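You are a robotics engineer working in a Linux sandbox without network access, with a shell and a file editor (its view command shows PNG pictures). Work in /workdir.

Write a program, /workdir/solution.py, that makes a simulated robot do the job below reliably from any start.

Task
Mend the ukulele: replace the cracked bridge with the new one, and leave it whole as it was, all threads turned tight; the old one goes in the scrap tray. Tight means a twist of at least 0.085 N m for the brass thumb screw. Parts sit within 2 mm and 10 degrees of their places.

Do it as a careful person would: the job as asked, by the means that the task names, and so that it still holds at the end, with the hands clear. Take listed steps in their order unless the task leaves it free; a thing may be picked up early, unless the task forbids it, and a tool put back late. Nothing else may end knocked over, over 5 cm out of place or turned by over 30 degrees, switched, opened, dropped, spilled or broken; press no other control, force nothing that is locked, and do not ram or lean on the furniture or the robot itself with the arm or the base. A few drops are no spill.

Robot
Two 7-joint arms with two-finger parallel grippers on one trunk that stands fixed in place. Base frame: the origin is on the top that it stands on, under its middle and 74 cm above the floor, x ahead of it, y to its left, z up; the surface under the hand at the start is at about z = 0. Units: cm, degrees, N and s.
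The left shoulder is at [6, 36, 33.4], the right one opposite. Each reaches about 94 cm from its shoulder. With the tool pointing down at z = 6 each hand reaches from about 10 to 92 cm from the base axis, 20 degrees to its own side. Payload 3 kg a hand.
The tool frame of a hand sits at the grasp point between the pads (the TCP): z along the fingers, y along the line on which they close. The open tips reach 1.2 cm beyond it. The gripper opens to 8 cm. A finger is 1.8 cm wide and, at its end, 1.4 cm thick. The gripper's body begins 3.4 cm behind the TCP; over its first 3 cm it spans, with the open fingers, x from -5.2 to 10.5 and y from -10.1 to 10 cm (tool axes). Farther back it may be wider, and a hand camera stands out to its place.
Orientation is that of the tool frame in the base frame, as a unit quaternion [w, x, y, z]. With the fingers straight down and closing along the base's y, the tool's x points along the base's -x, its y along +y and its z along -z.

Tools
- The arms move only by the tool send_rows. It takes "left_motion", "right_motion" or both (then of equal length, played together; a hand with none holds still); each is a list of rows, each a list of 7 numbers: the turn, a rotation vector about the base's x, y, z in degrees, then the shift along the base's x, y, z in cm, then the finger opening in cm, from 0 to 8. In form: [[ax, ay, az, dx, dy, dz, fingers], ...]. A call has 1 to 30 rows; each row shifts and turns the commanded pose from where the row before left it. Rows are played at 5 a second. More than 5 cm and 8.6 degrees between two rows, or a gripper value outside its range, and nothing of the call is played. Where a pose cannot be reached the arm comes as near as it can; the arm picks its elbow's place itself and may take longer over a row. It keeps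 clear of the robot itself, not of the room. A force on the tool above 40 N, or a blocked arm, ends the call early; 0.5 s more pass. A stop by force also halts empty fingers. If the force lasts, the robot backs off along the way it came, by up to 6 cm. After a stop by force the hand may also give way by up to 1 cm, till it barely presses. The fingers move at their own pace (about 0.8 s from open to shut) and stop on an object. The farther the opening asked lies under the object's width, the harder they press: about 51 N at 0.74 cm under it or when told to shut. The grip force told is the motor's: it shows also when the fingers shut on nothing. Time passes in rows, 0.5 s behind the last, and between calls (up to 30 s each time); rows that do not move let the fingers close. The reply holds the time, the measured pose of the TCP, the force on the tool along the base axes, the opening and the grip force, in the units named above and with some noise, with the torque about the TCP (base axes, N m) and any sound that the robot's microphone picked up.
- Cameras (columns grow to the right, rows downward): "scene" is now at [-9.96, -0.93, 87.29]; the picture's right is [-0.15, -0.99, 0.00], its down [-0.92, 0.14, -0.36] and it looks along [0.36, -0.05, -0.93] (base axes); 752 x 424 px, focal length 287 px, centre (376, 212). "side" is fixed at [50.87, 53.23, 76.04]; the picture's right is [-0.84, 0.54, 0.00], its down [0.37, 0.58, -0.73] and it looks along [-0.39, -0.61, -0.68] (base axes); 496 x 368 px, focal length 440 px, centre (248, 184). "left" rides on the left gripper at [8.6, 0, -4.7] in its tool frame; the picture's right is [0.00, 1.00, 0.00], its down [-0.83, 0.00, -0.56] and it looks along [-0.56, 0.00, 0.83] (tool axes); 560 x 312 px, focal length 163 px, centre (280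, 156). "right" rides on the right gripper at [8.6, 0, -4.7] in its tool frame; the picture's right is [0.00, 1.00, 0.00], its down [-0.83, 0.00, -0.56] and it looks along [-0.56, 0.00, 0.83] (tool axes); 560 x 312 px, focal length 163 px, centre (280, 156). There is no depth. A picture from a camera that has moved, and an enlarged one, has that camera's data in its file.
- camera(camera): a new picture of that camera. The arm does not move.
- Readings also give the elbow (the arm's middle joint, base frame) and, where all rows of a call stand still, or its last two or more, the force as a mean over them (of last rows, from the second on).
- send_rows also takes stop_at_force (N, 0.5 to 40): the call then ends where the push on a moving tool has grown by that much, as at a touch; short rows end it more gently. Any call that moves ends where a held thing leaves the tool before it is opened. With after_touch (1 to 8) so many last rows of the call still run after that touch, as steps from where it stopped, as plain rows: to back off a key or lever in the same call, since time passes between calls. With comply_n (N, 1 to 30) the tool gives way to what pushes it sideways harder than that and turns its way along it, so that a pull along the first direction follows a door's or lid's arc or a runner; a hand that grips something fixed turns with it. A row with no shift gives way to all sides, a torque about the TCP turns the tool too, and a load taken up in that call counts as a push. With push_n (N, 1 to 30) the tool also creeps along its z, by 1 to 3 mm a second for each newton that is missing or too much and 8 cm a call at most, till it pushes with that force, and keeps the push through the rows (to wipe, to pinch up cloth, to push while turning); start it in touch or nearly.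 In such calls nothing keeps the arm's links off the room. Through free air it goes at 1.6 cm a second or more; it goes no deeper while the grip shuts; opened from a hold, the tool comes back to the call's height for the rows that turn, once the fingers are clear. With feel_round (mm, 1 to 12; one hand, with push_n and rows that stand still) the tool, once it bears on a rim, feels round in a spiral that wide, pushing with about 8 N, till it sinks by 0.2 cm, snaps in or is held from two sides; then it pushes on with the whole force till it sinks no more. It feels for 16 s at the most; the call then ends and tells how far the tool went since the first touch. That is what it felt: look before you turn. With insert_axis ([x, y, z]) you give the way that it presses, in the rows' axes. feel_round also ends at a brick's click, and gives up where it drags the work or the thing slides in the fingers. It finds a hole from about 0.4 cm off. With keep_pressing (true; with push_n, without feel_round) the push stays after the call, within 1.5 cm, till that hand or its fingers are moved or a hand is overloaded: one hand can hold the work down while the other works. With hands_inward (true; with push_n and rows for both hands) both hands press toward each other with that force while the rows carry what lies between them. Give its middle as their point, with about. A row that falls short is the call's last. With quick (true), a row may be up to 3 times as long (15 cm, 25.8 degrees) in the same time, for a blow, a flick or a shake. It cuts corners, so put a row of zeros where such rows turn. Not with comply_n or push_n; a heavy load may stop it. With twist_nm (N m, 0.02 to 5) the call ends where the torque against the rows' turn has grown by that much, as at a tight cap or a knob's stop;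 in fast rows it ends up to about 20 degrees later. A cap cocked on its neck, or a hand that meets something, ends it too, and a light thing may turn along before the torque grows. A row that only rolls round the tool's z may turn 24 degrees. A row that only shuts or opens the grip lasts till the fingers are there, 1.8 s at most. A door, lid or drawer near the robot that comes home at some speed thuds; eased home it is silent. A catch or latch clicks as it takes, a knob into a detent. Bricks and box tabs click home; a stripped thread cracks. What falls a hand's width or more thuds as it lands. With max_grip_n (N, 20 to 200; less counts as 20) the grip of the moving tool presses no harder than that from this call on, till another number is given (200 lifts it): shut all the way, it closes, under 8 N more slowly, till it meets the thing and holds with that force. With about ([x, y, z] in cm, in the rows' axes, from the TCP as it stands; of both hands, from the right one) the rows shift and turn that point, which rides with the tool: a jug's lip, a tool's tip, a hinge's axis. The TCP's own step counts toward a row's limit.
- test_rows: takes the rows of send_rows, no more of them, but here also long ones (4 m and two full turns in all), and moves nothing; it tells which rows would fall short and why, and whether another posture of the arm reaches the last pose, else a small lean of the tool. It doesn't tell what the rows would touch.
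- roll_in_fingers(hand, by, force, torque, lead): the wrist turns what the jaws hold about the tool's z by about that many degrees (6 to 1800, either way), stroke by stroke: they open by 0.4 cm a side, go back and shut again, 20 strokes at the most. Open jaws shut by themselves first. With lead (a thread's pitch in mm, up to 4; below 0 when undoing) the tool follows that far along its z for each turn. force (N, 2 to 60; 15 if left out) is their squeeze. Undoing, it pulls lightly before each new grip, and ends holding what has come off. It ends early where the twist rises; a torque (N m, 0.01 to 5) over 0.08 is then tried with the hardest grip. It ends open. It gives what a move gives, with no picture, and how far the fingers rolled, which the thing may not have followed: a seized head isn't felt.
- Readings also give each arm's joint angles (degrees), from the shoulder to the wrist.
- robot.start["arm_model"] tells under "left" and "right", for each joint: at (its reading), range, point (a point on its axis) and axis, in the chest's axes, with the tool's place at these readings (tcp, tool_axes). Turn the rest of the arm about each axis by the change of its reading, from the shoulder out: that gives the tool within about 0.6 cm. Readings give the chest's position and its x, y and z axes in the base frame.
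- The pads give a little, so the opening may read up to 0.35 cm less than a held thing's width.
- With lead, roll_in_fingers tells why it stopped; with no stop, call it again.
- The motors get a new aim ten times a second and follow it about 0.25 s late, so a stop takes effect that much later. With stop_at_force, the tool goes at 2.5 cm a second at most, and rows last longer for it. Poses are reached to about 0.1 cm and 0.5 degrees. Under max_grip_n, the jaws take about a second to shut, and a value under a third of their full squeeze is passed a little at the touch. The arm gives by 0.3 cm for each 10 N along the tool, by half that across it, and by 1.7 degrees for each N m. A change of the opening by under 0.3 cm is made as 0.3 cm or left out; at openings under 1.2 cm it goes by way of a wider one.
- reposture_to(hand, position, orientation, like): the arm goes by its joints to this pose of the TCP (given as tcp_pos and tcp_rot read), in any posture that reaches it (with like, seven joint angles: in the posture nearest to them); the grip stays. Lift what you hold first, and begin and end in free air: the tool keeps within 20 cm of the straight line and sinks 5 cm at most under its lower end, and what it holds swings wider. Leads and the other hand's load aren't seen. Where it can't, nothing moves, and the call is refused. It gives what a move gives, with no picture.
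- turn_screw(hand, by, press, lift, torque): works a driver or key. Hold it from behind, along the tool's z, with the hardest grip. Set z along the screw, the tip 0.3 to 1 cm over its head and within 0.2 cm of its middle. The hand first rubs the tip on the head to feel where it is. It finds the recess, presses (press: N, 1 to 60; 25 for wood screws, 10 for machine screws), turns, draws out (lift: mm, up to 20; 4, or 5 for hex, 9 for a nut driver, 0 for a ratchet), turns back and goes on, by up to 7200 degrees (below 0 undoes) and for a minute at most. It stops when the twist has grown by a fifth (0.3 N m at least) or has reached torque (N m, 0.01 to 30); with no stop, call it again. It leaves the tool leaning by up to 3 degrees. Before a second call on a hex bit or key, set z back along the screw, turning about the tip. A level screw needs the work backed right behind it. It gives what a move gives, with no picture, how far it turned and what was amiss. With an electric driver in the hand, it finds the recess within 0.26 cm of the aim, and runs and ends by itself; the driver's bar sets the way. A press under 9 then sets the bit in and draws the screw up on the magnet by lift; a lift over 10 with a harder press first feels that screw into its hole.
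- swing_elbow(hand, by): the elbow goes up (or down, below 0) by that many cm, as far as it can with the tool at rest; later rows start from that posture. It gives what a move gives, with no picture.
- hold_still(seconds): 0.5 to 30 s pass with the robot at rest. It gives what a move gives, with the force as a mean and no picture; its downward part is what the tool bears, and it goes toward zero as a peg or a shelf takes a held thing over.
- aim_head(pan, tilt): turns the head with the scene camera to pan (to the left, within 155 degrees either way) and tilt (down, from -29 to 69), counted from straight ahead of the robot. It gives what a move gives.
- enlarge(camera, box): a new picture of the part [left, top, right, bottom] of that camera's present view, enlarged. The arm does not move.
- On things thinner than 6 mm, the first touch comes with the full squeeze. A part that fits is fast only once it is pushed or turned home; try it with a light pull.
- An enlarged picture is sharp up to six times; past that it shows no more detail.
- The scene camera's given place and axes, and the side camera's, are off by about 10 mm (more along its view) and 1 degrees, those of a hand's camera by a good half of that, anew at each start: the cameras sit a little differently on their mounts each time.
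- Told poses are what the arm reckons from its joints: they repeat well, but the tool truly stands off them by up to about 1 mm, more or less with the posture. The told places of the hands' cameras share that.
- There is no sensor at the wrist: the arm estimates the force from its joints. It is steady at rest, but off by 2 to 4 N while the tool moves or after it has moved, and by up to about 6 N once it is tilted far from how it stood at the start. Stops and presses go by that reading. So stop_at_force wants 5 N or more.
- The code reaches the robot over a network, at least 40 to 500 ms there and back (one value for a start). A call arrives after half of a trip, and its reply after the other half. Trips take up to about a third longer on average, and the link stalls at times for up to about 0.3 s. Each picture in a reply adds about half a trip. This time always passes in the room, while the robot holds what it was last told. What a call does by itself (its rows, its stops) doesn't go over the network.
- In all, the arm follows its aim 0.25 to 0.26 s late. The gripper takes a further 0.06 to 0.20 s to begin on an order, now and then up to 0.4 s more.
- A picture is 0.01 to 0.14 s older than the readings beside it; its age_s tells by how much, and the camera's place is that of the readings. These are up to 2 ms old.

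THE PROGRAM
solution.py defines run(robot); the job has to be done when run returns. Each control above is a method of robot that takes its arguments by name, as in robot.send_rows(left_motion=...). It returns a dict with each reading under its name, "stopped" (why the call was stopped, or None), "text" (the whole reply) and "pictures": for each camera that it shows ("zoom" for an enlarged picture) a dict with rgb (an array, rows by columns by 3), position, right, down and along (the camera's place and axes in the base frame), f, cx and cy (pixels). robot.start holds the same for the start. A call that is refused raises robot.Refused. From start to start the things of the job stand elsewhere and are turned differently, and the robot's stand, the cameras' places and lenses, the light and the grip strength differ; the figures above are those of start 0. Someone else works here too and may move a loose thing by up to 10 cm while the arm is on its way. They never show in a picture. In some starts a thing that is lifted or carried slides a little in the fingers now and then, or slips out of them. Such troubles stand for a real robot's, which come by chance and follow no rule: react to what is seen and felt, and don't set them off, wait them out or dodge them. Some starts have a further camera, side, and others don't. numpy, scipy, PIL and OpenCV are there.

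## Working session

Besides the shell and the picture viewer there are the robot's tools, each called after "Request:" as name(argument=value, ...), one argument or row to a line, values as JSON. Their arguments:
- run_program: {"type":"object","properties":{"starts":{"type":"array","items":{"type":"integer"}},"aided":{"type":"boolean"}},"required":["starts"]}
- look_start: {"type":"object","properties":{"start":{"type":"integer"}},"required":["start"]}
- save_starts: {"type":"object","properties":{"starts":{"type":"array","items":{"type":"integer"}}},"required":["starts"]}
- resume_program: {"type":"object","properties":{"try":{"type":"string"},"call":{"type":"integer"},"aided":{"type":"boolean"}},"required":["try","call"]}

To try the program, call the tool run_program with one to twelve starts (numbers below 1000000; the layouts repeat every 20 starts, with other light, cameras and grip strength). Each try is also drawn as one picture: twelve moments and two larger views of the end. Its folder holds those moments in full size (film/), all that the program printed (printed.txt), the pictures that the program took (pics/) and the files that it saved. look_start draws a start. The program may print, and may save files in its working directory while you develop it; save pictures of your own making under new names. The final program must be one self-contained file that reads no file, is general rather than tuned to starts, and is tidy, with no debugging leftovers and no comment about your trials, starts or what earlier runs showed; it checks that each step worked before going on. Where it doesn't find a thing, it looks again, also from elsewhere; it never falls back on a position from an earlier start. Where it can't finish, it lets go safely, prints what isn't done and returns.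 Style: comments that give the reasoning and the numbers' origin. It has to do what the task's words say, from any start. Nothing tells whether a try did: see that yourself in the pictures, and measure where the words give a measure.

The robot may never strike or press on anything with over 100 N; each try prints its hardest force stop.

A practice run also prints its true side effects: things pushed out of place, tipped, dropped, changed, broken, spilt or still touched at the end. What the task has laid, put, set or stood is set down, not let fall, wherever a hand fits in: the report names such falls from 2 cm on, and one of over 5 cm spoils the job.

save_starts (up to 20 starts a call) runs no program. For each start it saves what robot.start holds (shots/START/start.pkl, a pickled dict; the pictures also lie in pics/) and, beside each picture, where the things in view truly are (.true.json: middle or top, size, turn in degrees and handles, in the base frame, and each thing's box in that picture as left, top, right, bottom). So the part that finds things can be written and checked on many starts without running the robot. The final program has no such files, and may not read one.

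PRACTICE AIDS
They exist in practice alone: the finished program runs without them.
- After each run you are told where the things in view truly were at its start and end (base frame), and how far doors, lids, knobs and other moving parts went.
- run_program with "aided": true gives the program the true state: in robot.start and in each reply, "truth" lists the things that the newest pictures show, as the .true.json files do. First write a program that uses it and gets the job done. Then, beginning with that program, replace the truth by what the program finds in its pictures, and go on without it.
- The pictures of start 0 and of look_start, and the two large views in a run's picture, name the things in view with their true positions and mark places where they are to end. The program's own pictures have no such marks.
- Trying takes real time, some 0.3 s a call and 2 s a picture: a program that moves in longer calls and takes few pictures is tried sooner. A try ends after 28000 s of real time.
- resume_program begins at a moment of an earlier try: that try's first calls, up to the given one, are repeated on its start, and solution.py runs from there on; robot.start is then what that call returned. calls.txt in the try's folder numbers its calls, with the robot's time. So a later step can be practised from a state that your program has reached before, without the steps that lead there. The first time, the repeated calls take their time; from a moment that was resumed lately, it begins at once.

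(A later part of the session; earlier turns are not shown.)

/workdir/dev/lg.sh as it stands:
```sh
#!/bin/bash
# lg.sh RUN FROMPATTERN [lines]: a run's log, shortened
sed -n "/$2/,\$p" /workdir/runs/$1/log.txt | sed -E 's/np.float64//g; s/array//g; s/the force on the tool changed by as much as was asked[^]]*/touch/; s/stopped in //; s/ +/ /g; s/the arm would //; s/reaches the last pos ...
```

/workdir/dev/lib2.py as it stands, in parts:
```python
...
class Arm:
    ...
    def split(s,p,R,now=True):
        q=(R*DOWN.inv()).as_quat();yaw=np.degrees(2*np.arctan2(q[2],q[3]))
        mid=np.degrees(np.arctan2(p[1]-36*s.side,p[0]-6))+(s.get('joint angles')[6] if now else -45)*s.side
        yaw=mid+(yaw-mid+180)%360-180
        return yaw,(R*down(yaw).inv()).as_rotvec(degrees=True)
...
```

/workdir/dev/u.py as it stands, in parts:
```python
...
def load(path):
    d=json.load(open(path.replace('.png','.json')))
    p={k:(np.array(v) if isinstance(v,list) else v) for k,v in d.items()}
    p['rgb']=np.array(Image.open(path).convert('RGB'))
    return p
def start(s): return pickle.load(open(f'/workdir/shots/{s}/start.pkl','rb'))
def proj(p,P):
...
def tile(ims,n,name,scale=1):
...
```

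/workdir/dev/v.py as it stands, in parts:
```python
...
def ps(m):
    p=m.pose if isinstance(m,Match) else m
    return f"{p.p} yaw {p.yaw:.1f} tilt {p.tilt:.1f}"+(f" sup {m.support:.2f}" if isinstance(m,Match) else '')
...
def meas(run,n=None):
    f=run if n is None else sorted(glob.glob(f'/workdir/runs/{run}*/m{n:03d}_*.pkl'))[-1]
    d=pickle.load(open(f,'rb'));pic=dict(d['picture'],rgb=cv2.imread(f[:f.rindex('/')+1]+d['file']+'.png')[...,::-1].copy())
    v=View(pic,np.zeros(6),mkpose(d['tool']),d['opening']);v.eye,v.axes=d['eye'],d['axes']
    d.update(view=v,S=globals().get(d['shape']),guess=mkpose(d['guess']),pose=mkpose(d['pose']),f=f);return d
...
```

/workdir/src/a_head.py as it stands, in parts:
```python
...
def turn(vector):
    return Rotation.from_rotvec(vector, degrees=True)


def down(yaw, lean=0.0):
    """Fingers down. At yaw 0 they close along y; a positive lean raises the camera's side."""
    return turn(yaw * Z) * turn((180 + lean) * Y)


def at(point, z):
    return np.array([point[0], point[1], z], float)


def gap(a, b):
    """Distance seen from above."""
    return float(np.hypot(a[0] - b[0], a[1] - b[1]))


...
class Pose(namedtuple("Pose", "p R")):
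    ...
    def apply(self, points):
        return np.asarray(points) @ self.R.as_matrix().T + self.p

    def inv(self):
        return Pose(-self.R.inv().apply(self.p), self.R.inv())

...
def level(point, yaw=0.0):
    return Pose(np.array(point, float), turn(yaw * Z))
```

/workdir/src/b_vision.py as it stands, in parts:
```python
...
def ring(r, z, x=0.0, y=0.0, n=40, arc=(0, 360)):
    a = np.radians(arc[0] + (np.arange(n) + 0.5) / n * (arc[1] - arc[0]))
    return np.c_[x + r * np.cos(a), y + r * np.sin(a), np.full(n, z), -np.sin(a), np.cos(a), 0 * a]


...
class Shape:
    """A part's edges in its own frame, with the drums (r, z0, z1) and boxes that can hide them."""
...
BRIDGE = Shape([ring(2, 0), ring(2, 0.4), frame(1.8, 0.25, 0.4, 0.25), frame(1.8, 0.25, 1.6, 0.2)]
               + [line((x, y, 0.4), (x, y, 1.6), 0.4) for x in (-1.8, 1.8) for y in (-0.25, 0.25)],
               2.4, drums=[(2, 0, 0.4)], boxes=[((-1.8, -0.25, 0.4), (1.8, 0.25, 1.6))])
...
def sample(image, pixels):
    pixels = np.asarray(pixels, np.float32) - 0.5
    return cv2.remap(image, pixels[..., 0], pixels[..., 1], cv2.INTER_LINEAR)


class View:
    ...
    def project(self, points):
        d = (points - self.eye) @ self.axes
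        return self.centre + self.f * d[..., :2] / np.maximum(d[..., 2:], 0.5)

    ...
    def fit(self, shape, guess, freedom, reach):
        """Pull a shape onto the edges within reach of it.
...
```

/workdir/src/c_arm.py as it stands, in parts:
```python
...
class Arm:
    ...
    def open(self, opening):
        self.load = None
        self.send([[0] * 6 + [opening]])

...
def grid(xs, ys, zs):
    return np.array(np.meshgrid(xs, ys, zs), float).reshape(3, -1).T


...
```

View /workdir/pics/t.png

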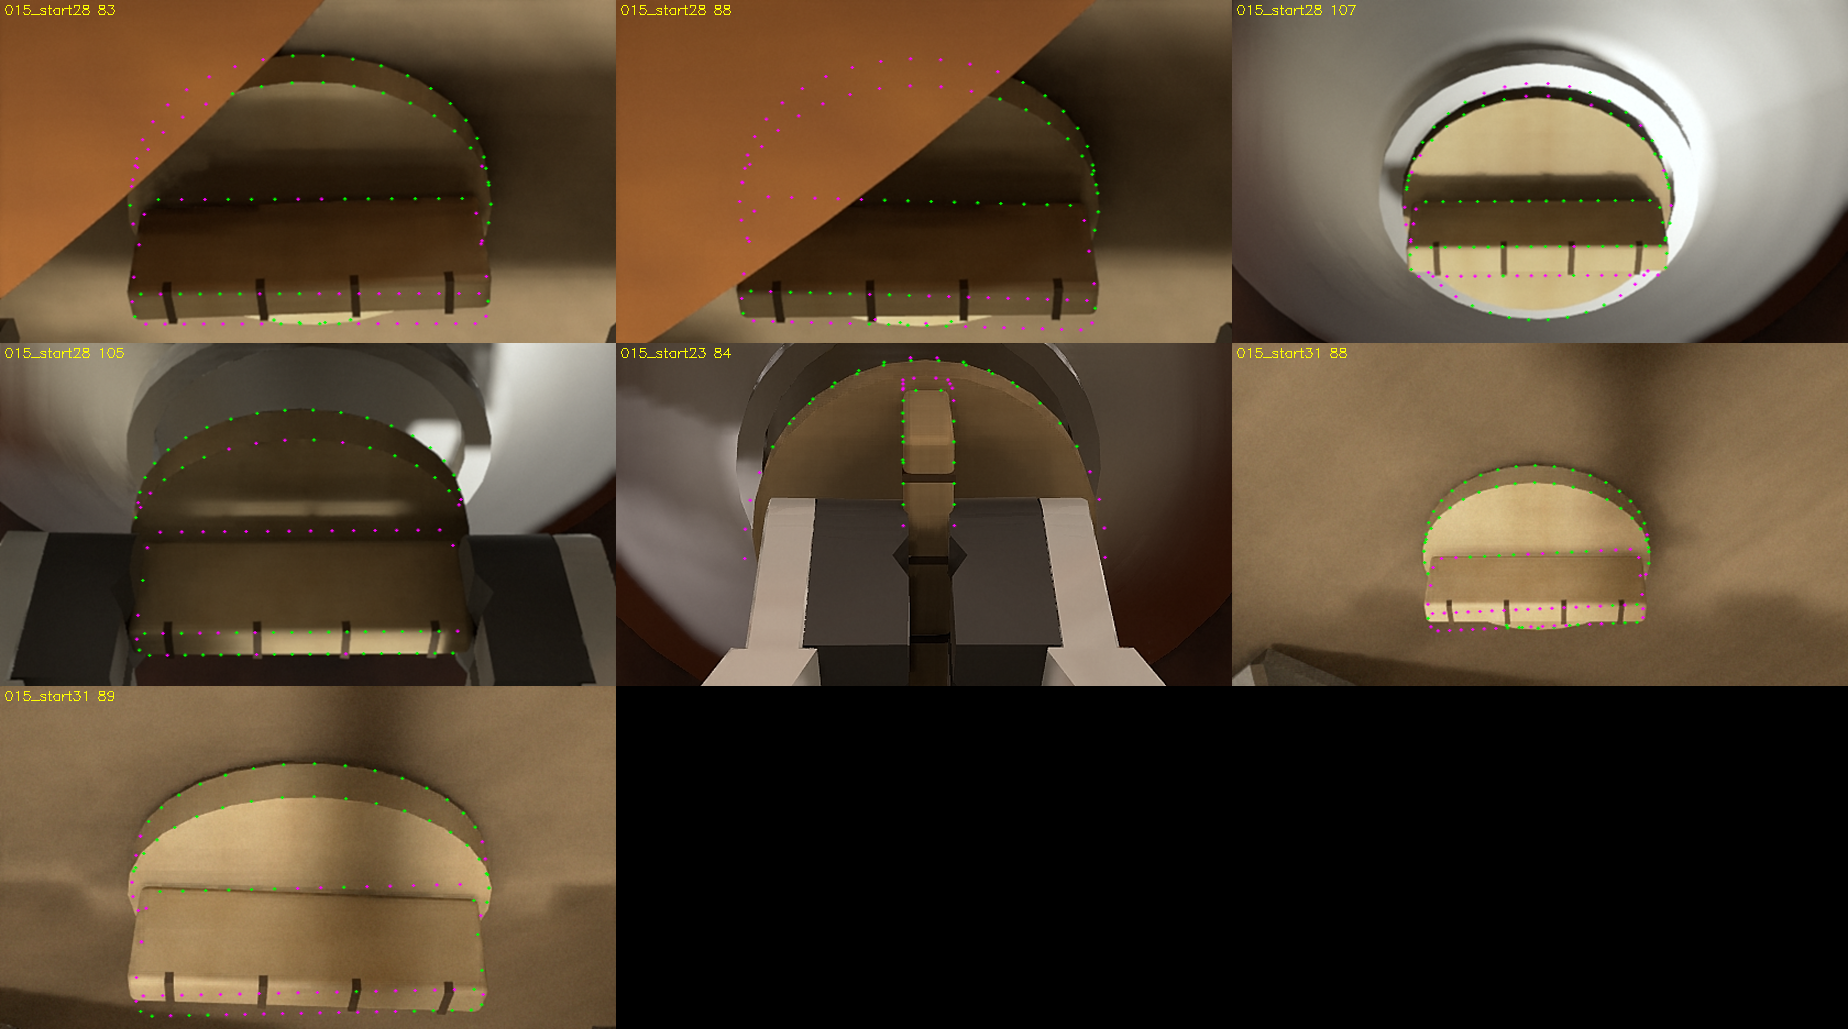

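```bash
cd /workdir/dev && cat > t1.py <<'E'
from v import *
ims=[]
for run,n in (('015_start31',89),('015_start28',107),('015_start23',82),('015_start23',76)):
    d=meas(run,n);v=d['view'];p=d['pose'];print(run,n,ps(p),[(t['centre'],t['yaw']) for t in d['truth'] if 'bridge' in t['name']], p.inv().apply(v.eye))
    disc=Shape([ring(2,0,n=80),ring(2,.4,n=80)],2.4,drums=[(2,0,.4)],boxes=BRIDGE.boxes)
    p=level(at(p.p,round(p.p[2]/5)*5),p.yaw)
    m=v.fit(disc,p,(1,1,0,0,0,0),.1);p=m.pose;print(ps(m))
    for z in (1.6,.4):
        g=grid(np.arange(-2.3,2.3,.01)+.005,np.arange(-2.3,2.3,.01)+.005,z).reshape(460,460,3)
        im=sample(v.rgb,v.project(p.apply(g)));im=np.clip(im*(200/np.percentile(im,95)),0,255).astype(np.uint8)
        for k in np.arange(-2,2.1,.5):
            for j in np.arange(-2,2.1,.25): cv2.circle(im,(int(230+k*100),int(230+j*100)),1,(0,255,255),-1)
        ims.append(im)
tile(ims,4,'t')
E
python3 t1.py
```

```text
015_start31 89 [42.173 17.115  0.   ] yaw 47.6 tilt 0.0 [([42.0, 17.2, 0.8], 131.0), ([18.2, -20.3, 1.2], -47.0)] [0.664 9.893 5.941]
[42.165 17.111  0.   ] yaw 47.6 tilt 0.0 sup 0.78
015_start28 107 [31.827 -1.928  5.007] yaw 0.9 tilt 5.5 [([31.9, -2.0, 5.8], -90.0), ([23.2, -23.5, 1.2], -43.0)] [ 0.049 -8.756 13.972]
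[31.844 -2.02   5.   ] yaw 0.9 tilt 0.0 sup 0.77
015_start23 82 [27.681 20.786  0.   ] yaw 69.2 tilt 0.0 [([27.7, 20.9, 0.8], 159.0), ([13.2, -18.7, 1.2], -52.0)] [ 5.791  0.266 10.897]
[27.685 20.781  0.   ] yaw 69.2 tilt 0.0 sup 0.78
015_start23 76 [21.867  2.963  5.   ] yaw 0.3 tilt 0.0 [([27.7, 20.9, 0.8], 159.0), ([22.0, 3.0, 5.8], -90.0)] [ 8.334 -0.088  8.418]
[21.856  2.957  5.   ] yaw 0.3 tilt 0.0 sup 0.62
```

View /workdir/pics/t.png

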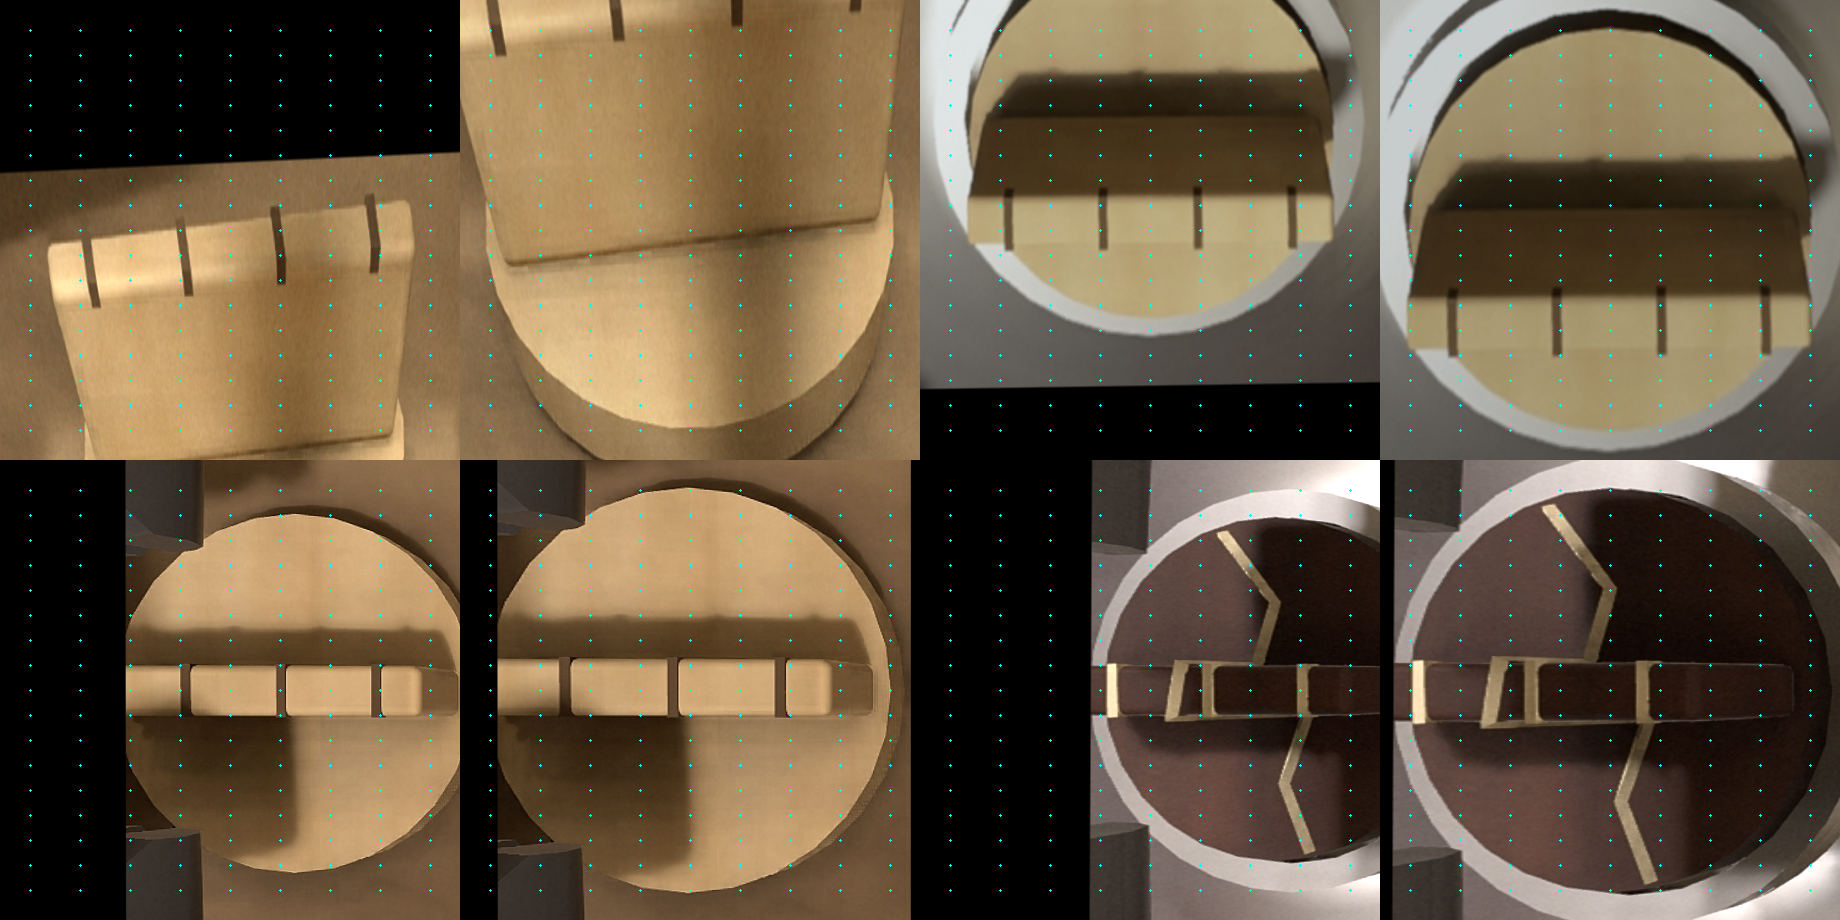

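```bash
cd /workdir/dev && ./lg.sh 015_start31 "== seat_new" 80; tail -8 ../runs/015_start31/calls.txt | cut -c1-400; echo; ./lg.sh 015_start28 "== seat_new" 90 | grep -v short; ls ../runs/015_start31 | grep -v '^m[0-9]'
```

```text
460#183 == seat_new_bridge cpu90
460#183 == survey new bridge cpu90
471#191 find_leaflets (['[ 48.5 -10.47 0. ] y-3.1 t0.0', '[58.68 54.54 0. ] y-0.1 t0.0'], [])
471#192 m080_BRIDGE r 1.0 ly [22.98 20.22 0. ] y90.1 t0.0 s0.25
471#193 m081_BRIDGE r 1.0 ly [ 18.89 -12.97 0. ] y-0.0 t0.0 s0.21
471#194 m082_BRIDGE r 1.0 ly [ 26.61 -16.51 0. ] y-89.5 t0.0 s0.32
471#195 m083_BRIDGE r 1.0 ly [22.47 20.19 0. ] y90.0 t0.0 s0.25
486#199 find_leaflets (['[ 48.31 -10.41 0. ] y-2.6 t0.0', '[58.37 54.44 0. ] y-0.6 t0.0'], [])
486#200 m085_BRIDGE r 1.0 ly [22.35 20.19 0. ] y89.8 t0.0 s0.24
486#201 m086_BRIDGE r 1.0 ly [16.42 10.79 0. ] y89.6 t0.0 s0.26
486#202 m087_BRIDGE r 1.0 ly [42.04 17.34 0. ] y40.5 t0.0 s0.78 ([42.0, 17.2, 0.8], 131.0, 0)
486#202 == pick new bridge cpu112
503#206 approach (None, 'right', ([31.98, -2.71, 44.26]), ([52., -0., 0., -0.]), [49, -25, 2, 128, 1, 77, -1])
518#213 approach (10, 'left', ([41.36, 18.14, 6.86]), ([-50., -9., -8., -0.]), [53, 13, -15, 154, 73, 6, -84])
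518#214 m088_BRIDGE r 1.5 ly [42.1 17.14 0. ] y44.7 t0.0 s0.57 ([42.0, 17.2, 0.8], 131.0, 0)
520#216 m089_BRIDGE r 0.4 ly [42.17 17.11 0. ] y47.6 t0.0 s0.53 ([42.0, 17.2, 0.8], 131.0, 0)
524#218 shut (([42.16, 17.18, 1.97]), 3.6, 28.7)
525#220 ! send_rows ['row 4 (left hand): the held thing left the tool; the commanded pose is now the measured one'] [41.7, 16.73, 11.58] [-0.1, 0.0, -1.6] 1.22
213 517.9 s send_rows
214 517.9 s enlarge
215 520.5 s send_rows
216 520.6 s enlarge
217 522.3 s send_rows
218 523.8 s send_rows
219 523.9 s test_rows
220 525.4 s send_rows

498#188 == seat_new_bridge cpu91
498#188 == survey new bridge cpu91
511#196 find_leaflets (['[61.83 0.11 0. ] y-1.6 t0.0', '[62.61 49.75 0. ] y0.6 t0.0'], [])
511#197 m081_BRIDGE r 1.0 ly [33.74 12.89 0. ] y-37.4 t0.0 s0.74 ([33.9, 12.9, 0.8], -128.0, 0)
511#197 == pick new bridge cpu102
531#200 approach (2, 'right', ([33.76, 12.84, 6.86]), ([52., 0., 0., -0.]), [55, 28, 5, 124, -4, 28, 10])
531#201 m082_BRIDGE r 1.5 ly [33.87 12.91 0. ] y-42.1 t0.0 s0.61 ([33.9, 12.9, 0.8], -128.0, 0)
534#203 m083_BRIDGE r 0.4 ly [33.82 12.91 0. ] y-40.4 t0.0 s0.47 ([33.9, 12.9, 0.8], -128.0, 0)
534#204 m084_BRIDGE r 4 ly [33.37 13.03 0. ] y-36.5 t0.0 s0.47 ([33.9, 12.9, 0.8], -128.0, 0)
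537#205 == survey new bridge cpu103
547#213 find_leaflets (['[61.84 0.12 0. ] y-1.5 t0.0', '[62.61 49.73 0. ] y0.6 t0.0'], [])
547#214 m086_BRIDGE r 1.0 ly [33.74 12.89 0. ] y-37.3 t0.0 s0.75 ([33.9, 12.9, 0.8], -128.0, 0)
570#217 approach (2, 'right', ([33.76, 12.87, 6.86]), ([53., 0., 0., -0.]), [54, 28, 6, 124, -5, 28, 11])
570#218 m087_BRIDGE r 1.5 ly [33.84 12.9 0. ] y-39.5 t0.0 s0.65 ([33.9, 12.9, 0.8], -128.0, 0)
573#220 m088_BRIDGE r 0.4 ly [33.86 12.92 0. ] y-40.7 t0.0 s0.37 ([33.9, 12.9, 0.8], -128.0, 0)
573#221 m089_BRIDGE r 4 ly [33.81 12.78 0. ] y-36.6 t0.0 s0.42 ([33.9, 12.9, 0.8], -128.0, 0)
576#222 == survey new bridge cpu118
587#230 find_leaflets (['[61.83 0.11 0. ] y-1.6 t0.0', '[62.62 49.74 0. ] y0.6 t0.0'], [])
587#231 m091_BRIDGE r 1.0 ly [33.74 12.89 0. ] y-37.4 t0.0 s0.73 ([33.9, 12.9, 0.8], -128.0, 0)
608#234 approach (2, 'right', ([33.76, 12.84, 6.86]), ([53., 0., 0., -0.]), [55, 28, 5, 124, -4, 28, 10])
608#235 m092_BRIDGE r 1.5 ly [33.85 12.9 0. ] y-40.8 t0.0 s0.57 ([33.9, 12.9, 0.8], -128.0, 0)
611#237 m093_BRIDGE r 0.4 ly [33.85 12.91 0. ] y-37.4 t0.0 s0.43 ([33.9, 12.9, 0.8], -128.0, 0)
611#238 m094_BRIDGE r 4 ly [33.79 12.8 0. ] y-37.0 t0.0 s0.40 ([33.9, 12.9, 0.8], -128.0, 0)
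614#239 == survey new bridge cpu132
624#247 find_leaflets (['[61.84 0.11 0. ] y-1.6 t0.0', '[62.58 49.72 0. ] y0.6 t0.0'], [])
624#248 m096_BRIDGE r 1.0 ly [33.73 12.89 0. ] y-37.3 t0.0 s0.75 ([33.9, 12.9, 0.8], -128.0, 0)
646#251 approach (2, 'right', ([33.74, 12.94, 6.9 ]), ([53., 0., 0., -0.]), [56, 28, 5, 124, -4, 28, 10])
646#252 m097_BRIDGE r 1.5 ly [33.85 12.91 0. ] y-41.9 t0.0 s0.57 ([33.9, 12.9, 0.8], -128.0, 0)
649#254 m098_BRIDGE r 0.4 ly [33.85 12.91 0. ] y-40.4 t0.0 s0.47 ([33.9, 12.9, 0.8], -128.0, 0)
649#255 m099_BRIDGE r 4 ly [33.78 12.78 0. ] y-36.7 t0.0 s0.50 ([33.9, 12.9, 0.8], -128.0, 0)
651#256 == survey new bridge cpu146
662#264 find_leaflets (['[61.84 0.11 0. ] y-1.6 t0.0', '[62.61 49.75 0. ] y0.6 t0.0'], [])
662#265 m101_BRIDGE r 1.0 ly [33.74 12.89 0. ] y-37.4 t0.0 s0.73 ([33.9, 12.9, 0.8], -128.0, 0)
684#268 approach (2, 'right', ([33.78, 12.83, 6.92]), ([52., 0., 0., -0.]), [55, 28, 5, 124, -4, 28, 11])
684#269 m102_BRIDGE r 1.5 ly [33.85 12.91 0. ] y-42.2 t0.0 s0.55 ([33.9, 12.9, 0.8], -128.0, 0)
687#271 m103_BRIDGE r 0.4 ly [33.85 12.89 0. ] y-37.7 t0.0 s0.52 ([33.9, 12.9, 0.8], -128.0, 0)
691#273 shut (([33.9 , 12.82, 1.88]), 3.63, 29.8)
694#275 approach (0, 'right', ([31.8 , -2.04, 13.91]), ([90., 0., -0., 0.]), [42, 1, 11, 152, -1, 27, -37])
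694#276 m104_WELL r 0.8 ly [31.83 -2.11 6.3 ] y1.0 t0.0 s0.73
696#278 m105_BRIDGE r 1.0 free [31.95 -2.05 6.07] y1.9 t2.3 s0.61 ([32.0, -2.2, 7.0], -89.0, 0)
696#278 measure_load (([0.04, 0.04, 1.89]), ([ 0.62, 2.88, -0.97]))
702#282 line_up [-0.03 -0. 0.5 ]
704#283 ! send_rows ['row 9 (right hand): touch] [31.89, -2.12, 6.87] [-1.1, -0.9, -0.5] 3.63
704#283 set_down ((-0.02), '[31.82 -2.07 4.98] y1.0 t0.3')
708#286 m106_WELL r 0.6 ly [31.82 -2.11 6.3 ] y0.9 t0.0 s0.78
708#287 m107_BRIDGE r 0.6 free [31.83 -1.93 5.01] y0.9 t5.5 s0.64 ([31.9, -2.0, 5.8], -90.0, 0)
calls.txt
film
film.png
log.txt
o001.pkl
o023.pkl
o067.pkl
o079.pkl
o084.pkl
pics
printed.txt
solution.py
```

```bash
cd /workdir/runs/015_start31; cat printed.txt | head -30; ls film pics | head -40
```

```text
Stopped: Dropped(). Not done: seat the new bridge; put the cover plate on; start the neck screw; start the tail screw; tighten the tail screw; tighten the neck screw
film:
00_0s.png
01_22s.png
02_47s.png
03_79s.png
04_110s.png
05_144s.png
06_194s.png
07_244s.png
08_310s.png
09_356s.png
10_456s.png
11_525s.png

pics:
000_left.json
000_left.png
000_right.json
000_right.png
000_scene.json
000_scene.png
000_side.json
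000_side.png
009_scene.json
009_scene.png
010_zoom.json
010_zoom.png
015_zoom.json
015_zoom.png
018_zoom.json
018_zoom.png
022_zoom.json
022_zoom.png
026_zoom.json
026_zoom.png
035_scene.json
035_scene.png
036_zoom.json
036_zoom.png
037_zoom.json
```

View /workdir/runs/015_start31/film.png

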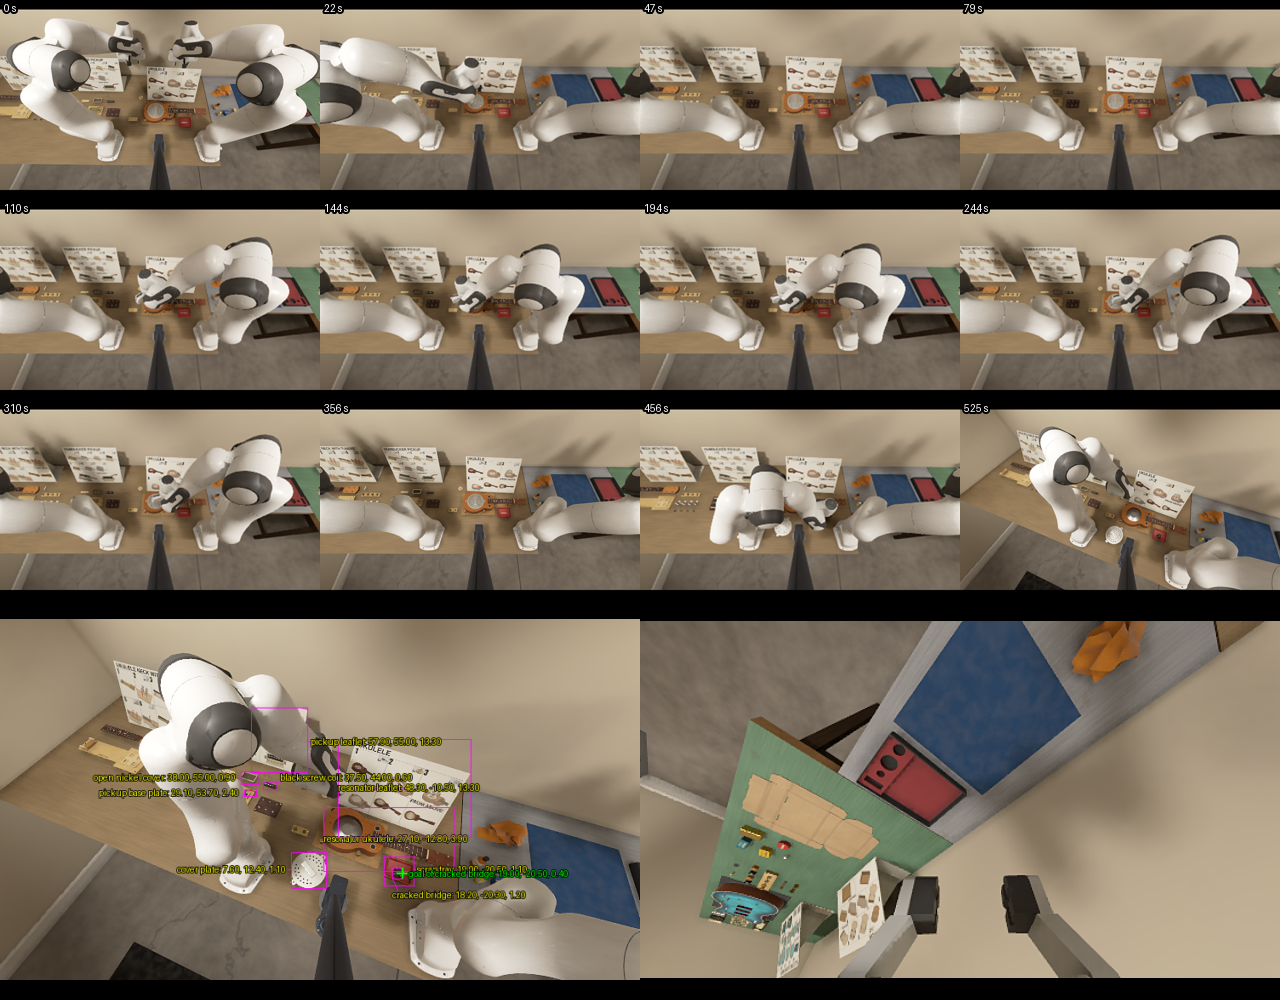

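```bash
cd /workdir; cat dev/x_tray.py; for s in 0 5 3 9; do wc -l runs/013_start$s/log.txt; done; head -5 runs/013_start0/log.txt | cut -c1-200; cd dev; ./lg.sh 015_start20 "== scrap" 16
```

```text
def run(robot):
    rd=dict(robot.start);L,R=Arm(robot,'left',rd),Arm(robot,'right',rd)
    c=at([t for t in robot.start['truth'] if t['name']=='cover plate'][0]['centre'],0)
    for a in (L,R): a.opening=1.6;a.rise(48)
    R.take_posture(PARKED);L.take_posture(PARKED);L.take_posture(READY)
    L.move(Pose(at(c,11.5),down(0)))
    tr=c+[-8,-23.5,0];obs=ukulele_prisms(level(c))+tray_prisms(level(tr))
    out=open('log.txt','w');C=[]
    for yaw in range(-270,31,15):
      for tl,n in ((0,1),(10,8),(20,8),(30,8)):
        for az in np.arange(n)*360/n:
          Rr=turn(turn(az*Z).apply(Y)*tl)*down(yaw)
          for dx,dy in ((1,2),(0,0),(1,-2),(-1,2)):
            p=tr+[dx,dy,.4+2*np.sin(np.radians(tl))]-Rr.apply(Z)*1.9
            cl=clearance(hand_points(L,Pose(p,Rr),1.6),obs)
            if cl>.1: C.append((yaw,tl,az,dx,dy,cl,Pose(p,Rr)))
    print(len(C))
    for i in np.random.default_rng(int(abs(rd['left_tcp_pos'][0]+robot.start['right_tcp_pos'][0])*100)).permutation(len(C))[:450]:
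        *a,P=C[i];t=L.shortfall(P.at_height(11.5),P);print(*np.round(a,1),t or 'OK',file=out,flush=True)
450 runs/013_start0/log.txt
450 runs/013_start5/log.txt
450 runs/013_start3/log.txt
450 runs/013_start9/log.txt
-165.0 20.0 135.0 1.0 -2.0 0.5 left hand would fall short: row 5, 6 (row 5: the arm would meet the robot's body; short by 2.2 cm and 14.0 degrees; no clear posture reaches the last pose from here)
-90.0 30.0 135.0 -1.0 2.0 0.2 left hand would fall short: row 4 (row 4: the arm would meet the robot's body; short by 7.1 cm and 0.0 degrees; no clear posture reaches the last pose from here; it does 
-255.0 20.0 180.0 1.0 -2.0 0.6 left hand would fall short: row 5, 6, 7, 8 (row 5: the arm would meet the robot's body; short by 0.3 cm and 3.0 degrees; no clear posture reaches the last pose from here
-60.0 20.0 180.0 1.0 2.0 0.6 left hand would fall short: row 2, 3 (row 2: the arm would meet the robot's body; short by 6.0 cm and 17.0 degrees; no clear posture reaches the last pose from here)
-270.0 20.0 135.0 1.0 -2.0 0.4 left hand would fall short: row 6, 7, 8 (row 6: the arm would meet the robot's body; short by 2.6 cm and 27.0 degrees; no clear posture reaches the last pose from here)
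445#176 == scrap_old_bridge cpu106
467#183 approach (0, 'left', ([21.91, -1.91, 13.95]), ([-180., 0., -0., -0.]), [72, -1, -5, 154, 0, 27, -113])
467#184 m080_WELL r 0.8 ly [22.01 -1.96 6.3 ] y-0.1 t0.0 s0.78
467#184 == pick cracked bridge cpu107
469#186 approach (0, 'left', ([22. , -1.92, 11.87]), ([-180., 0., -0., -0.]), [72, 3, -5, 154, 1, 23, -113])
469#187 m081_BRIDGE r 1.5 ly [21.99 -1.96 5. ] y0.4 t0.0 s0.55 ([22.0, -1.9, 5.8], -90.0, 0)
471#189 m082_BRIDGE r 0.4 ly [21.95 -1.96 5. ] y-0.3 t0.0 s0.55 ([22.0, -1.9, 5.8], -90.0, 0)
475#191 shut (([21.99, -1.91, 6.87]), 0.4, 49.3)
476#193 short: hort: row 5 (row 5: meet the robot's body; short by 2.8 cm and 0.0 degrees; no clear posture reaches the last pose
476#194 short: hort: row 5 (row 5: meet the robot's body; short by 4.2 cm and 0.0 degrees; no clear posture reaches the last pose
476#195 short: hort: row 5 (row 5: meet the robot's body; short by 4.8 cm and 0.0 degrees; no clear posture reaches the last pose
476#196 short: hort: row 5 (row 5: meet the robot's body; short by 7.2 cm and 0.0 degrees; no clear posture reaches the last pose
476#197 short: hort: row 5 (row 5: meet the robot's body; short by 7.5 cm and 0.0 degrees; no clear posture reaches the last pose
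476#198 short: hort: row 5 (row 5: meet the robot's body; short by 7.8 cm and 0.0 degrees; no clear posture reaches the last pose
476#199 short: hort: row 5 (row 5: meet the robot's body; short by 8.1 cm and 0.0 degrees; no clear posture reaches the last pose
476#200 short: hort: row 5 (row 5: meet the robot's body; short by 8.3 cm and 0.0 degrees; no clear posture reaches the last pose
```

```bash
cd /workdir/dev; cat > t2.py <<'E'
from v import *
import re,json
rows=[]
for s in (0,5,3,9):
    st=pickle.load(open(f'/workdir/shots/{s}/start.pkl','rb'))
    T=json.load(open(glob.glob(f'/workdir/shots/{s}/pics/*scene*.true.json')[0]))
    T=T if isinstance(T,list) else T['things']
    c=at([t for t in T if t['name']=='cover plate'][0]['centre'],0);tr=c+[-8,-23.5,0];print(s,c)
    for l in open(f'/workdir/runs/013_start{s}/log.txt'):
        a=l.split();yaw,tl,az,dx,dy,cl=map(float,a[:6])
        Rr=turn(turn(az*Z).apply(Y)*tl)*down(yaw);p=tr+[dx,dy,.4+2*np.sin(np.radians(tl))]-Rr.apply(Z)*1.9
        rows.append((s,yaw,tl,az,dx,dy,cl,a[6]=='OK',Pose(p,Rr),'body' in l,l))
col=np.array([6,-36,0])
for s in (0,5,3,9):
    R=[r for r in rows if r[0]==s];ok=[r for r in R if r[7]];print(s,len(ok))
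    if s in(0,5):
        for r in sorted(ok,key=lambda r:r[1:4]): print('  ',r[1:7],[round(gap(r[8].apply(-k*Z),col),1) for k in (11,21,25,32)],[round(gap(r[8].apply(q),col),1) for q in ((0,10,-8),(0,-10,-8),(10,0,-7))])
print('fails with large wrist distance')
for r in sorted([r for r in rows if r[0] in (0,5) and not r[7]],key=lambda r:-gap(r[8].apply(-25*Z),col))[:40]:
    print('  ',r[1:7],[round(gap(r[8].apply(-k*Z),col),1) for k in (11,21,25,32)],[round(gap(r[8].apply(q),col),1) for q in ((0,10,-8),(0,-10,-8),(10,0,-7))],r[10][r[10].find('(row'):][22:80])
E
python3 t2.py
```

```text
0 [22. -2.  0.]
5 [22. -2.  0.]
3 [22.  3.  0.]
9 [27. -2.  0.]
0 8
   (-150.0, 30.0, 135.0, 1.0, 2.0, 0.2) [17.6, 20.6, 22.0, 24.7] [12.6, 23.8, 25.3]
   (-135.0, 20.0, 135.0, 1.0, 2.0, 0.3) [16.7, 18.4, 19.2, 20.7] [15.6, 21.5, 25.8]
   (-135.0, 30.0, 135.0, 1.0, 2.0, 0.2) [17.6, 20.6, 22.0, 24.7] [15.3, 22.1, 26.1]
   (-90.0, 30.0, 135.0, 1.0, 2.0, 0.7) [17.6, 20.6, 22.0, 24.7] [22.3, 15.8, 25.8]
   (-75.0, 30.0, 135.0, 1.0, 2.0, 0.3) [17.6, 20.6, 22.0, 24.7] [24.1, 13.5, 24.8]
   (-75.0, 30.0, 135.0, -1.0, 2.0, 0.2) [17.2, 20.6, 22.2, 25.0] [22.9, 14.1, 24.6]
   (15.0, 30.0, 90.0, -1.0, 2.0, 0.2) [20.2, 25.0, 26.9, 30.3] [26.2, 13.2, 14.9]
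   (30.0, 30.0, 90.0, -1.0, 2.0, 0.2) [20.2, 25.0, 26.9, 30.3] [25.0, 15.6, 12.7]
5 7
   (-150.0, 30.0, 135.0, 1.0, 2.0, 0.2) [17.6, 20.6, 22.0, 24.7] [12.6, 23.8, 25.3]
   (-135.0, 20.0, 135.0, 1.0, 2.0, 0.3) [16.7, 18.4, 19.2, 20.7] [15.6, 21.5, 25.8]
   (-105.0, 20.0, 135.0, 1.0, 2.0, 0.2) [16.7, 18.4, 19.2, 20.7] [20.3, 17.3, 26.0]
   (-105.0, 30.0, 135.0, -1.0, 2.0, 0.1) [17.2, 20.6, 22.2, 25.0] [18.8, 18.6, 25.8]
   (-90.0, 20.0, 135.0, 1.0, 2.0, 0.4) [16.7, 18.4, 19.2, 20.7] [22.3, 14.9, 25.4]
   (-75.0, 30.0, 135.0, -1.0, 2.0, 0.2) [17.2, 20.6, 22.2, 25.0] [22.9, 14.1, 24.6]
   (15.0, 30.0, 90.0, -1.0, 2.0, 0.2) [20.2, 25.0, 26.9, 30.3] [26.2, 13.2, 14.9]
3 116
9 65
fails with large wrist distance
   (15.0, 30.0, 90.0, 0.0, 0.0, 0.7) [18.7, 23.4, 25.3, 28.6] [24.4, 12.7, 12.8] meet the robot's body; short by 4.9 cm and 0.0 degrees; no
   (15.0, 30.0, 90.0, 0.0, 0.0, 0.7) [18.7, 23.4, 25.3, 28.6] [24.4, 12.7, 12.8] meet the robot's body; short by 4.6 cm and 0.0 degrees; no
   (30.0, 20.0, 90.0, 1.0, 2.0, 0.1) [19.2, 22.2, 23.5, 25.7] [24.4, 16.0, 10.9] meet the robot's body; short by 6.1 cm and 0.0 degrees; no
   (30.0, 20.0, 90.0, 1.0, 2.0, 0.1) [19.2, 22.2, 23.5, 25.7] [24.4, 16.0, 10.9] meet the robot's body; short by 6.1 cm and 0.0 degrees; no
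   (30.0, 20.0, 90.0, -1.0, 2.0, 0.1) [18.3, 21.5, 22.8, 25.1] [24.1, 14.3, 11.0] meet the robot's body; short by 6.1 cm and 0.0 degrees; no
   (15.0, 20.0, 90.0, -1.0, 2.0, 0.1) [18.3, 21.5, 22.8, 25.1] [25.3, 11.8, 13.4] meet the robot's body; short by 6.5 cm and 0.0 degrees; no
   (-90.0, 30.0, 135.0, -1.0, 2.0, 0.2) [17.2, 20.6, 22.2, 25.0] [21.0, 16.4, 25.4] meet the robot's body; short by 7.1 cm and 0.0 degrees; no
   (-180.0, 30.0, 135.0, -1.0, 2.0, 0.2) [17.2, 20.6, 22.2, 25.0] [7.2, 25.7, 21.0] meet the other arm; short by 0.6 cm and 5.0 degrees; no cl
   (0.0, 30.0, 135.0, -1.0, 2.0, 0.2) [17.2, 20.6, 22.2, 25.0] [25.7, 7.2, 15.9] meet the other arm; short by 1.0 cm and 1.0 degrees; no cl
   (-135.0, 30.0, 135.0, -1.0, 2.0, 0.3) [17.2, 20.6, 22.2, 25.0] [13.8, 22.3, 25.2] meet the robot's body; short by 7.4 cm and 0.0 degrees; no
   (-165.0, 30.0, 135.0, -1.0, 2.0, 0.1) [17.2, 20.6, 22.2, 25.0] [8.9, 24.9, 22.8] meet the robot's body; short by 7.3 cm and 0.0 degrees; no
   (30.0, 30.0, 135.0, -1.0, 2.0, 0.2) [17.2, 20.6, 22.2, 25.0] [23.8, 11.2, 11.4] meet the robot's body; short by 5.5 cm and 10.0 degrees; n
   (15.0, 30.0, 135.0, -1.0, 2.0, 0.1) [17.2, 20.6, 22.2, 25.0] [24.9, 8.9, 13.7] meet the robot's body; short by 2.8 cm and 4.0 degrees; no
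   (-60.0, 30.0, 135.0, -1.0, 2.0, 0.1) [17.2, 20.6, 22.2, 25.0] [24.4, 11.8, 23.4] meet the robot's body; short by 3.5 cm and 10.0 degrees; n
   (30.0, 30.0, 135.0, -1.0, 2.0, 0.2) [17.2, 20.6, 22.2, 25.0] [23.8, 11.2, 11.4] meet the robot's body; short by 5.6 cm and 10.0 degrees; n
   (-150.0, 30.0, 135.0, -1.0, 2.0, 0.2) [17.2, 20.6, 22.2, 25.0] [11.2, 23.8, 24.2] meet the robot's body; short by 5.8 cm and 0.0 degrees; no
   (-60.0, 30.0, 135.0, -1.0, 2.0, 0.1) [17.2, 20.6, 22.2, 25.0] [24.4, 11.8, 23.4] meet the robot's body; short by 3.5 cm and 10.0 degrees; n
   (0.0, 30.0, 135.0, -1.0, 2.0, 0.2) [17.2, 20.6, 22.2, 25.0] [25.7, 7.2, 15.9] meet the robot's body; short by 1.0 cm and 1.0 degrees; no
   (-180.0, 30.0, 135.0, -1.0, 2.0, 0.2) [17.2, 20.6, 22.2, 25.0] [7.2, 25.7, 21.0] meet the other arm; short by 0.6 cm and 5.0 degrees; no cl
   (-90.0, 30.0, 135.0, -1.0, 2.0, 0.2) [17.2, 20.6, 22.2, 25.0] [21.0, 16.4, 25.4] meet the robot's body; short by 7.0 cm and 0.0 degrees; no
   (15.0, 30.0, 135.0, -1.0, 2.0, 0.1) [17.2, 20.6, 22.2, 25.0] [24.9, 8.9, 13.7] meet the robot's body; short by 3.0 cm and 4.0 degrees; no
   (-255.0, 30.0, 135.0, -1.0, 2.0, 0.2) [17.2, 20.6, 22.2, 25.0] [14.1, 22.9, 8.8] meet the robot's body; short by 3.5 cm and 39.0 degrees; n
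   (-240.0, 30.0, 135.0, -1.0, 2.0, 0.1) [17.2, 20.6, 22.2, 25.0] [11.8, 24.4, 11.2] meet the robot's body; short by 3.2 cm and 34.0 degrees; n
   (-255.0, 30.0, 135.0, -1.0, 2.0, 0.2) [17.2, 20.6, 22.2, 25.0] [14.1, 22.9, 8.8] meet the robot's body; short by 0.3 cm and 3.0 degrees; no
   (-270.0, 30.0, 135.0, -1.0, 2.0, 0.2) [17.2, 20.6, 22.2, 25.0] [16.4, 21.0, 7.1] meet the other arm; short by 0.3 cm and 4.0 degrees; no cl
   (-270.0, 30.0, 135.0, -1.0, 2.0, 0.2) [17.2, 20.6, 22.2, 25.0] [16.4, 21.0, 7.1] meet the other arm; short by 0.3 cm and 3.0 degrees; no cl
   (15.0, 30.0, 135.0, 1.0, 2.0, 0.1) [17.6, 20.6, 22.0, 24.7] [25.1, 10.2, 13.0] meet the robot's body; short by 0.6 cm and 1.0 degrees; no
   (30.0, 30.0, 135.0, 1.0, 2.0, 0.2) [17.6, 20.6, 22.0, 24.7] [23.8, 12.6, 10.7] meet the robot's body; short by 2.8 cm and 5.0 degrees; no
   (30.0, 30.0, 135.0, 1.0, 2.0, 0.2) [17.6, 20.6, 22.0, 24.7] [23.8, 12.6, 10.7] meet the robot's body; short by 3.1 cm and 6.0 degrees; no
   (-165.0, 30.0, 135.0, 1.0, 2.0, 0.1) [17.6, 20.6, 22.0, 24.7] [10.2, 25.1, 24.0] meet the robot's body; short by 6.5 cm and 0.0 degrees; no
   (-270.0, 30.0, 135.0, 1.0, 2.0, 0.7) [17.6, 20.6, 22.0, 24.7] [15.8, 22.3, 8.2] meet the other arm; short by 7.1 cm and 0.0 degrees; no cl
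   (-270.0, 30.0, 135.0, 1.0, 2.0, 0.7) [17.6, 20.6, 22.0, 24.7] [15.8, 22.3, 8.2] meet the other arm; short by 7.0 cm and 0.0 degrees; no cl
   (15.0, 20.0, 90.0, 0.0, 0.0, 0.8) [16.9, 20.0, 21.3, 23.5] [23.6, 11.6, 11.2] meet the robot's body; short by 7.0 cm and 0.0 degrees; no
   (30.0, 20.0, 90.0, 0.0, 0.0, 0.3) [16.9, 20.0, 21.3, 23.5] [22.2, 14.2, 8.9] meet the robot's body; short by 6.6 cm and 0.0 degrees; no
   (-165.0, 30.0, 135.0, 0.0, 0.0, 0.8) [15.4, 18.6, 20.1, 22.8] [8.1, 23.0, 21.8] meet the robot's body; short by 1.0 cm and 7.0 degrees; no
   (-150.0, 30.0, 135.0, 0.0, 0.0, 0.8) [15.4, 18.6, 20.1, 22.8] [10.6, 21.7, 23.1] meet the robot's body; short by 0.8 cm and 5.0 degrees; no
   (-75.0, 30.0, 135.0, 0.0, 0.0, 0.6) [15.4, 18.6, 20.1, 22.8] [21.9, 11.9, 22.7] meet the robot's body; short by 4.3 cm and 15.0 degrees; n
   (30.0, 30.0, 135.0, 0.0, 0.0, 0.8) [15.4, 18.6, 20.1, 22.8] [21.7, 10.6, 9.1] meet the robot's body; short by 3.7 cm and 6.0 degrees; no
   (-165.0, 30.0, 135.0, 0.0, 0.0, 0.8) [15.4, 18.6, 20.1, 22.8] [8.1, 23.0, 21.8] meet the robot's body; short by 0.9 cm and 6.0 degrees; no
   (30.0, 30.0, 135.0, 0.0, 0.0, 0.8) [15.4, 18.6, 20.1, 22.8] [21.7, 10.6, 9.1] meet the robot's body; short by 3.8 cm and 7.0 degrees; no
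```

```bash
cd /workdir/dev; sed -i '/^for s in (0,5,3,9):$/{x;s/^/x/;/xx/{x;Q};x}' t2.py; cat >> t2.py <<'E'
mast=np.zeros(3)
def feats(P):
    ends=P.apply(grid((-2,2),(-10,10),-6));cam=P.apply((10.5,0,-7))
    return [gap(P.apply(-12*Z),col),gap(P.apply(-21*Z),col),min(gap(e,col) for e in ends),gap(cam,col),P.apply(-21*Z)[0],gap(P.apply(-21*Z),mast),gap(P.apply((0,-9,-13)),col)]
F=np.array([feats(r[8]) for r in rows]);y=np.array([r[7] for r in rows]);yaw=np.array([r[1] for r in rows])
print(np.sort(F[y],axis=0)[[0,1,2,5,10,20]].round(1))
from scipy.optimize import minimize
def loss(t):
    m=(F-t).min(1);p=1/(1+np.exp(-m*1.5));return -(y*np.log(p+1e-3)+(~y)*np.log(1-p+3e-2)).sum()
t=minimize(loss,np.sort(F[y],axis=0)[3],method='Nelder-Mead',options=dict(maxiter=4000)).x;print(t)
m=(F-t).min(1)
for a,b in ((-99,-2),(-2,-1),(-1,0),(0,1),(1,2),(2,99)):
    k=(m>a)&(m<=b);print(a,b,k.sum(),y[k].sum())
for i in np.where((m>.7)&~y)[0][:30]: r=rows[i];print(r[:7],F[i].round(1),r[10][r[10].find('(row'):][22:75])
E
python3 t2.py
```

```text
0 [22. -2.  0.]
5 [22. -2.  0.]
3 [22.  3.  0.]
9 [27. -2.  0.]
[[15.5 13.9 10.  11.3  1.5 11.5 11.5]
 [15.5 13.9 10.3 11.5  1.6 11.5 12.4]
 [15.5 13.9 10.3 11.6  1.6 11.5 12.4]
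 [15.5 14.9 10.5 11.7  2.6 11.5 12.5]
 [15.8 15.3 10.8 12.   4.9 11.5 13.2]
 [16.4 16.  10.9 13.4  4.9 13.7 14.6]]
[15.843 14.234 10.977 11.808  0.742 10.284 12.498]
-99 -2 1401 0
-2 -1 127 0
-1 0 91 42
0 1 65 46
1 2 61 55
2 99 55 53
(0, -90.0, 30.0, 135.0, -1.0, 2.0, 0.2) [17.5 20.6 13.8 25.8  4.9 16.2 18.4] meet the robot's body; short by 7.1 cm and 0.0 degree
(0, -135.0, 30.0, 135.0, -1.0, 2.0, 0.3) [17.5 20.6 11.8 25.7  4.9 16.2 23.6] meet the robot's body; short by 7.4 cm and 0.0 degree
(5, -90.0, 30.0, 135.0, -1.0, 2.0, 0.2) [17.5 20.6 13.8 25.8  4.9 16.2 18.4] meet the robot's body; short by 7.0 cm and 0.0 degree
(3, 15.0, 20.0, 135.0, 1.0, 2.0, 0.1) [21.6 23.3 12.1 17.   9.5 16.  14.7] meet the robot's body; short by 0.8 cm and 0.0 degree
(3, 30.0, 20.0, 135.0, 0.0, 0.0, 0.9) [19.4 21.2 12.1 12.7  8.5 17.2 14.5] meet the robot's body; short by 0.5 cm and 1.0 degree
(3, -135.0, 30.0, 180.0, -1.0, 2.0, 0.4) [17.5 18.1 12.  26.5  1.6 18.6 24.6] meet the robot's body; short by 0.8 cm and 0.0 degree
(3, 30.0, 20.0, 135.0, 1.0, 2.0, 0.2) [21.6 23.3 14.2 14.4  9.5 16.  16.7] meet the robot's body; short by 8.7 cm and 1.0 degree
(3, 30.0, 30.0, 135.0, 1.0, 2.0, 0.2) [22.8 25.6 14.4 15.4  6.9 12.5 17.4] meet the robot's body; short by 4.5 cm and 8.0 degree
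(3, 30.0, 30.0, 135.0, -1.0, 2.0, 0.2) [22.5 25.6 13.3 15.9  4.9 11.5 16.7] meet the robot's body; short by 6.1 cm and 11.0 degre
(3, 15.0, 30.0, 135.0, 1.0, 2.0, 0.1) [22.8 25.6 12.5 17.8  6.9 12.5 15.7] meet the robot's body; short by 2.2 cm and 3.0 degree
(3, 30.0, 30.0, 135.0, 0.0, 0.0, 0.8) [20.6 23.6 12.2 13.7  5.9 13.7 15.2] meet the robot's body; short by 6.0 cm and 10.0 degre
```

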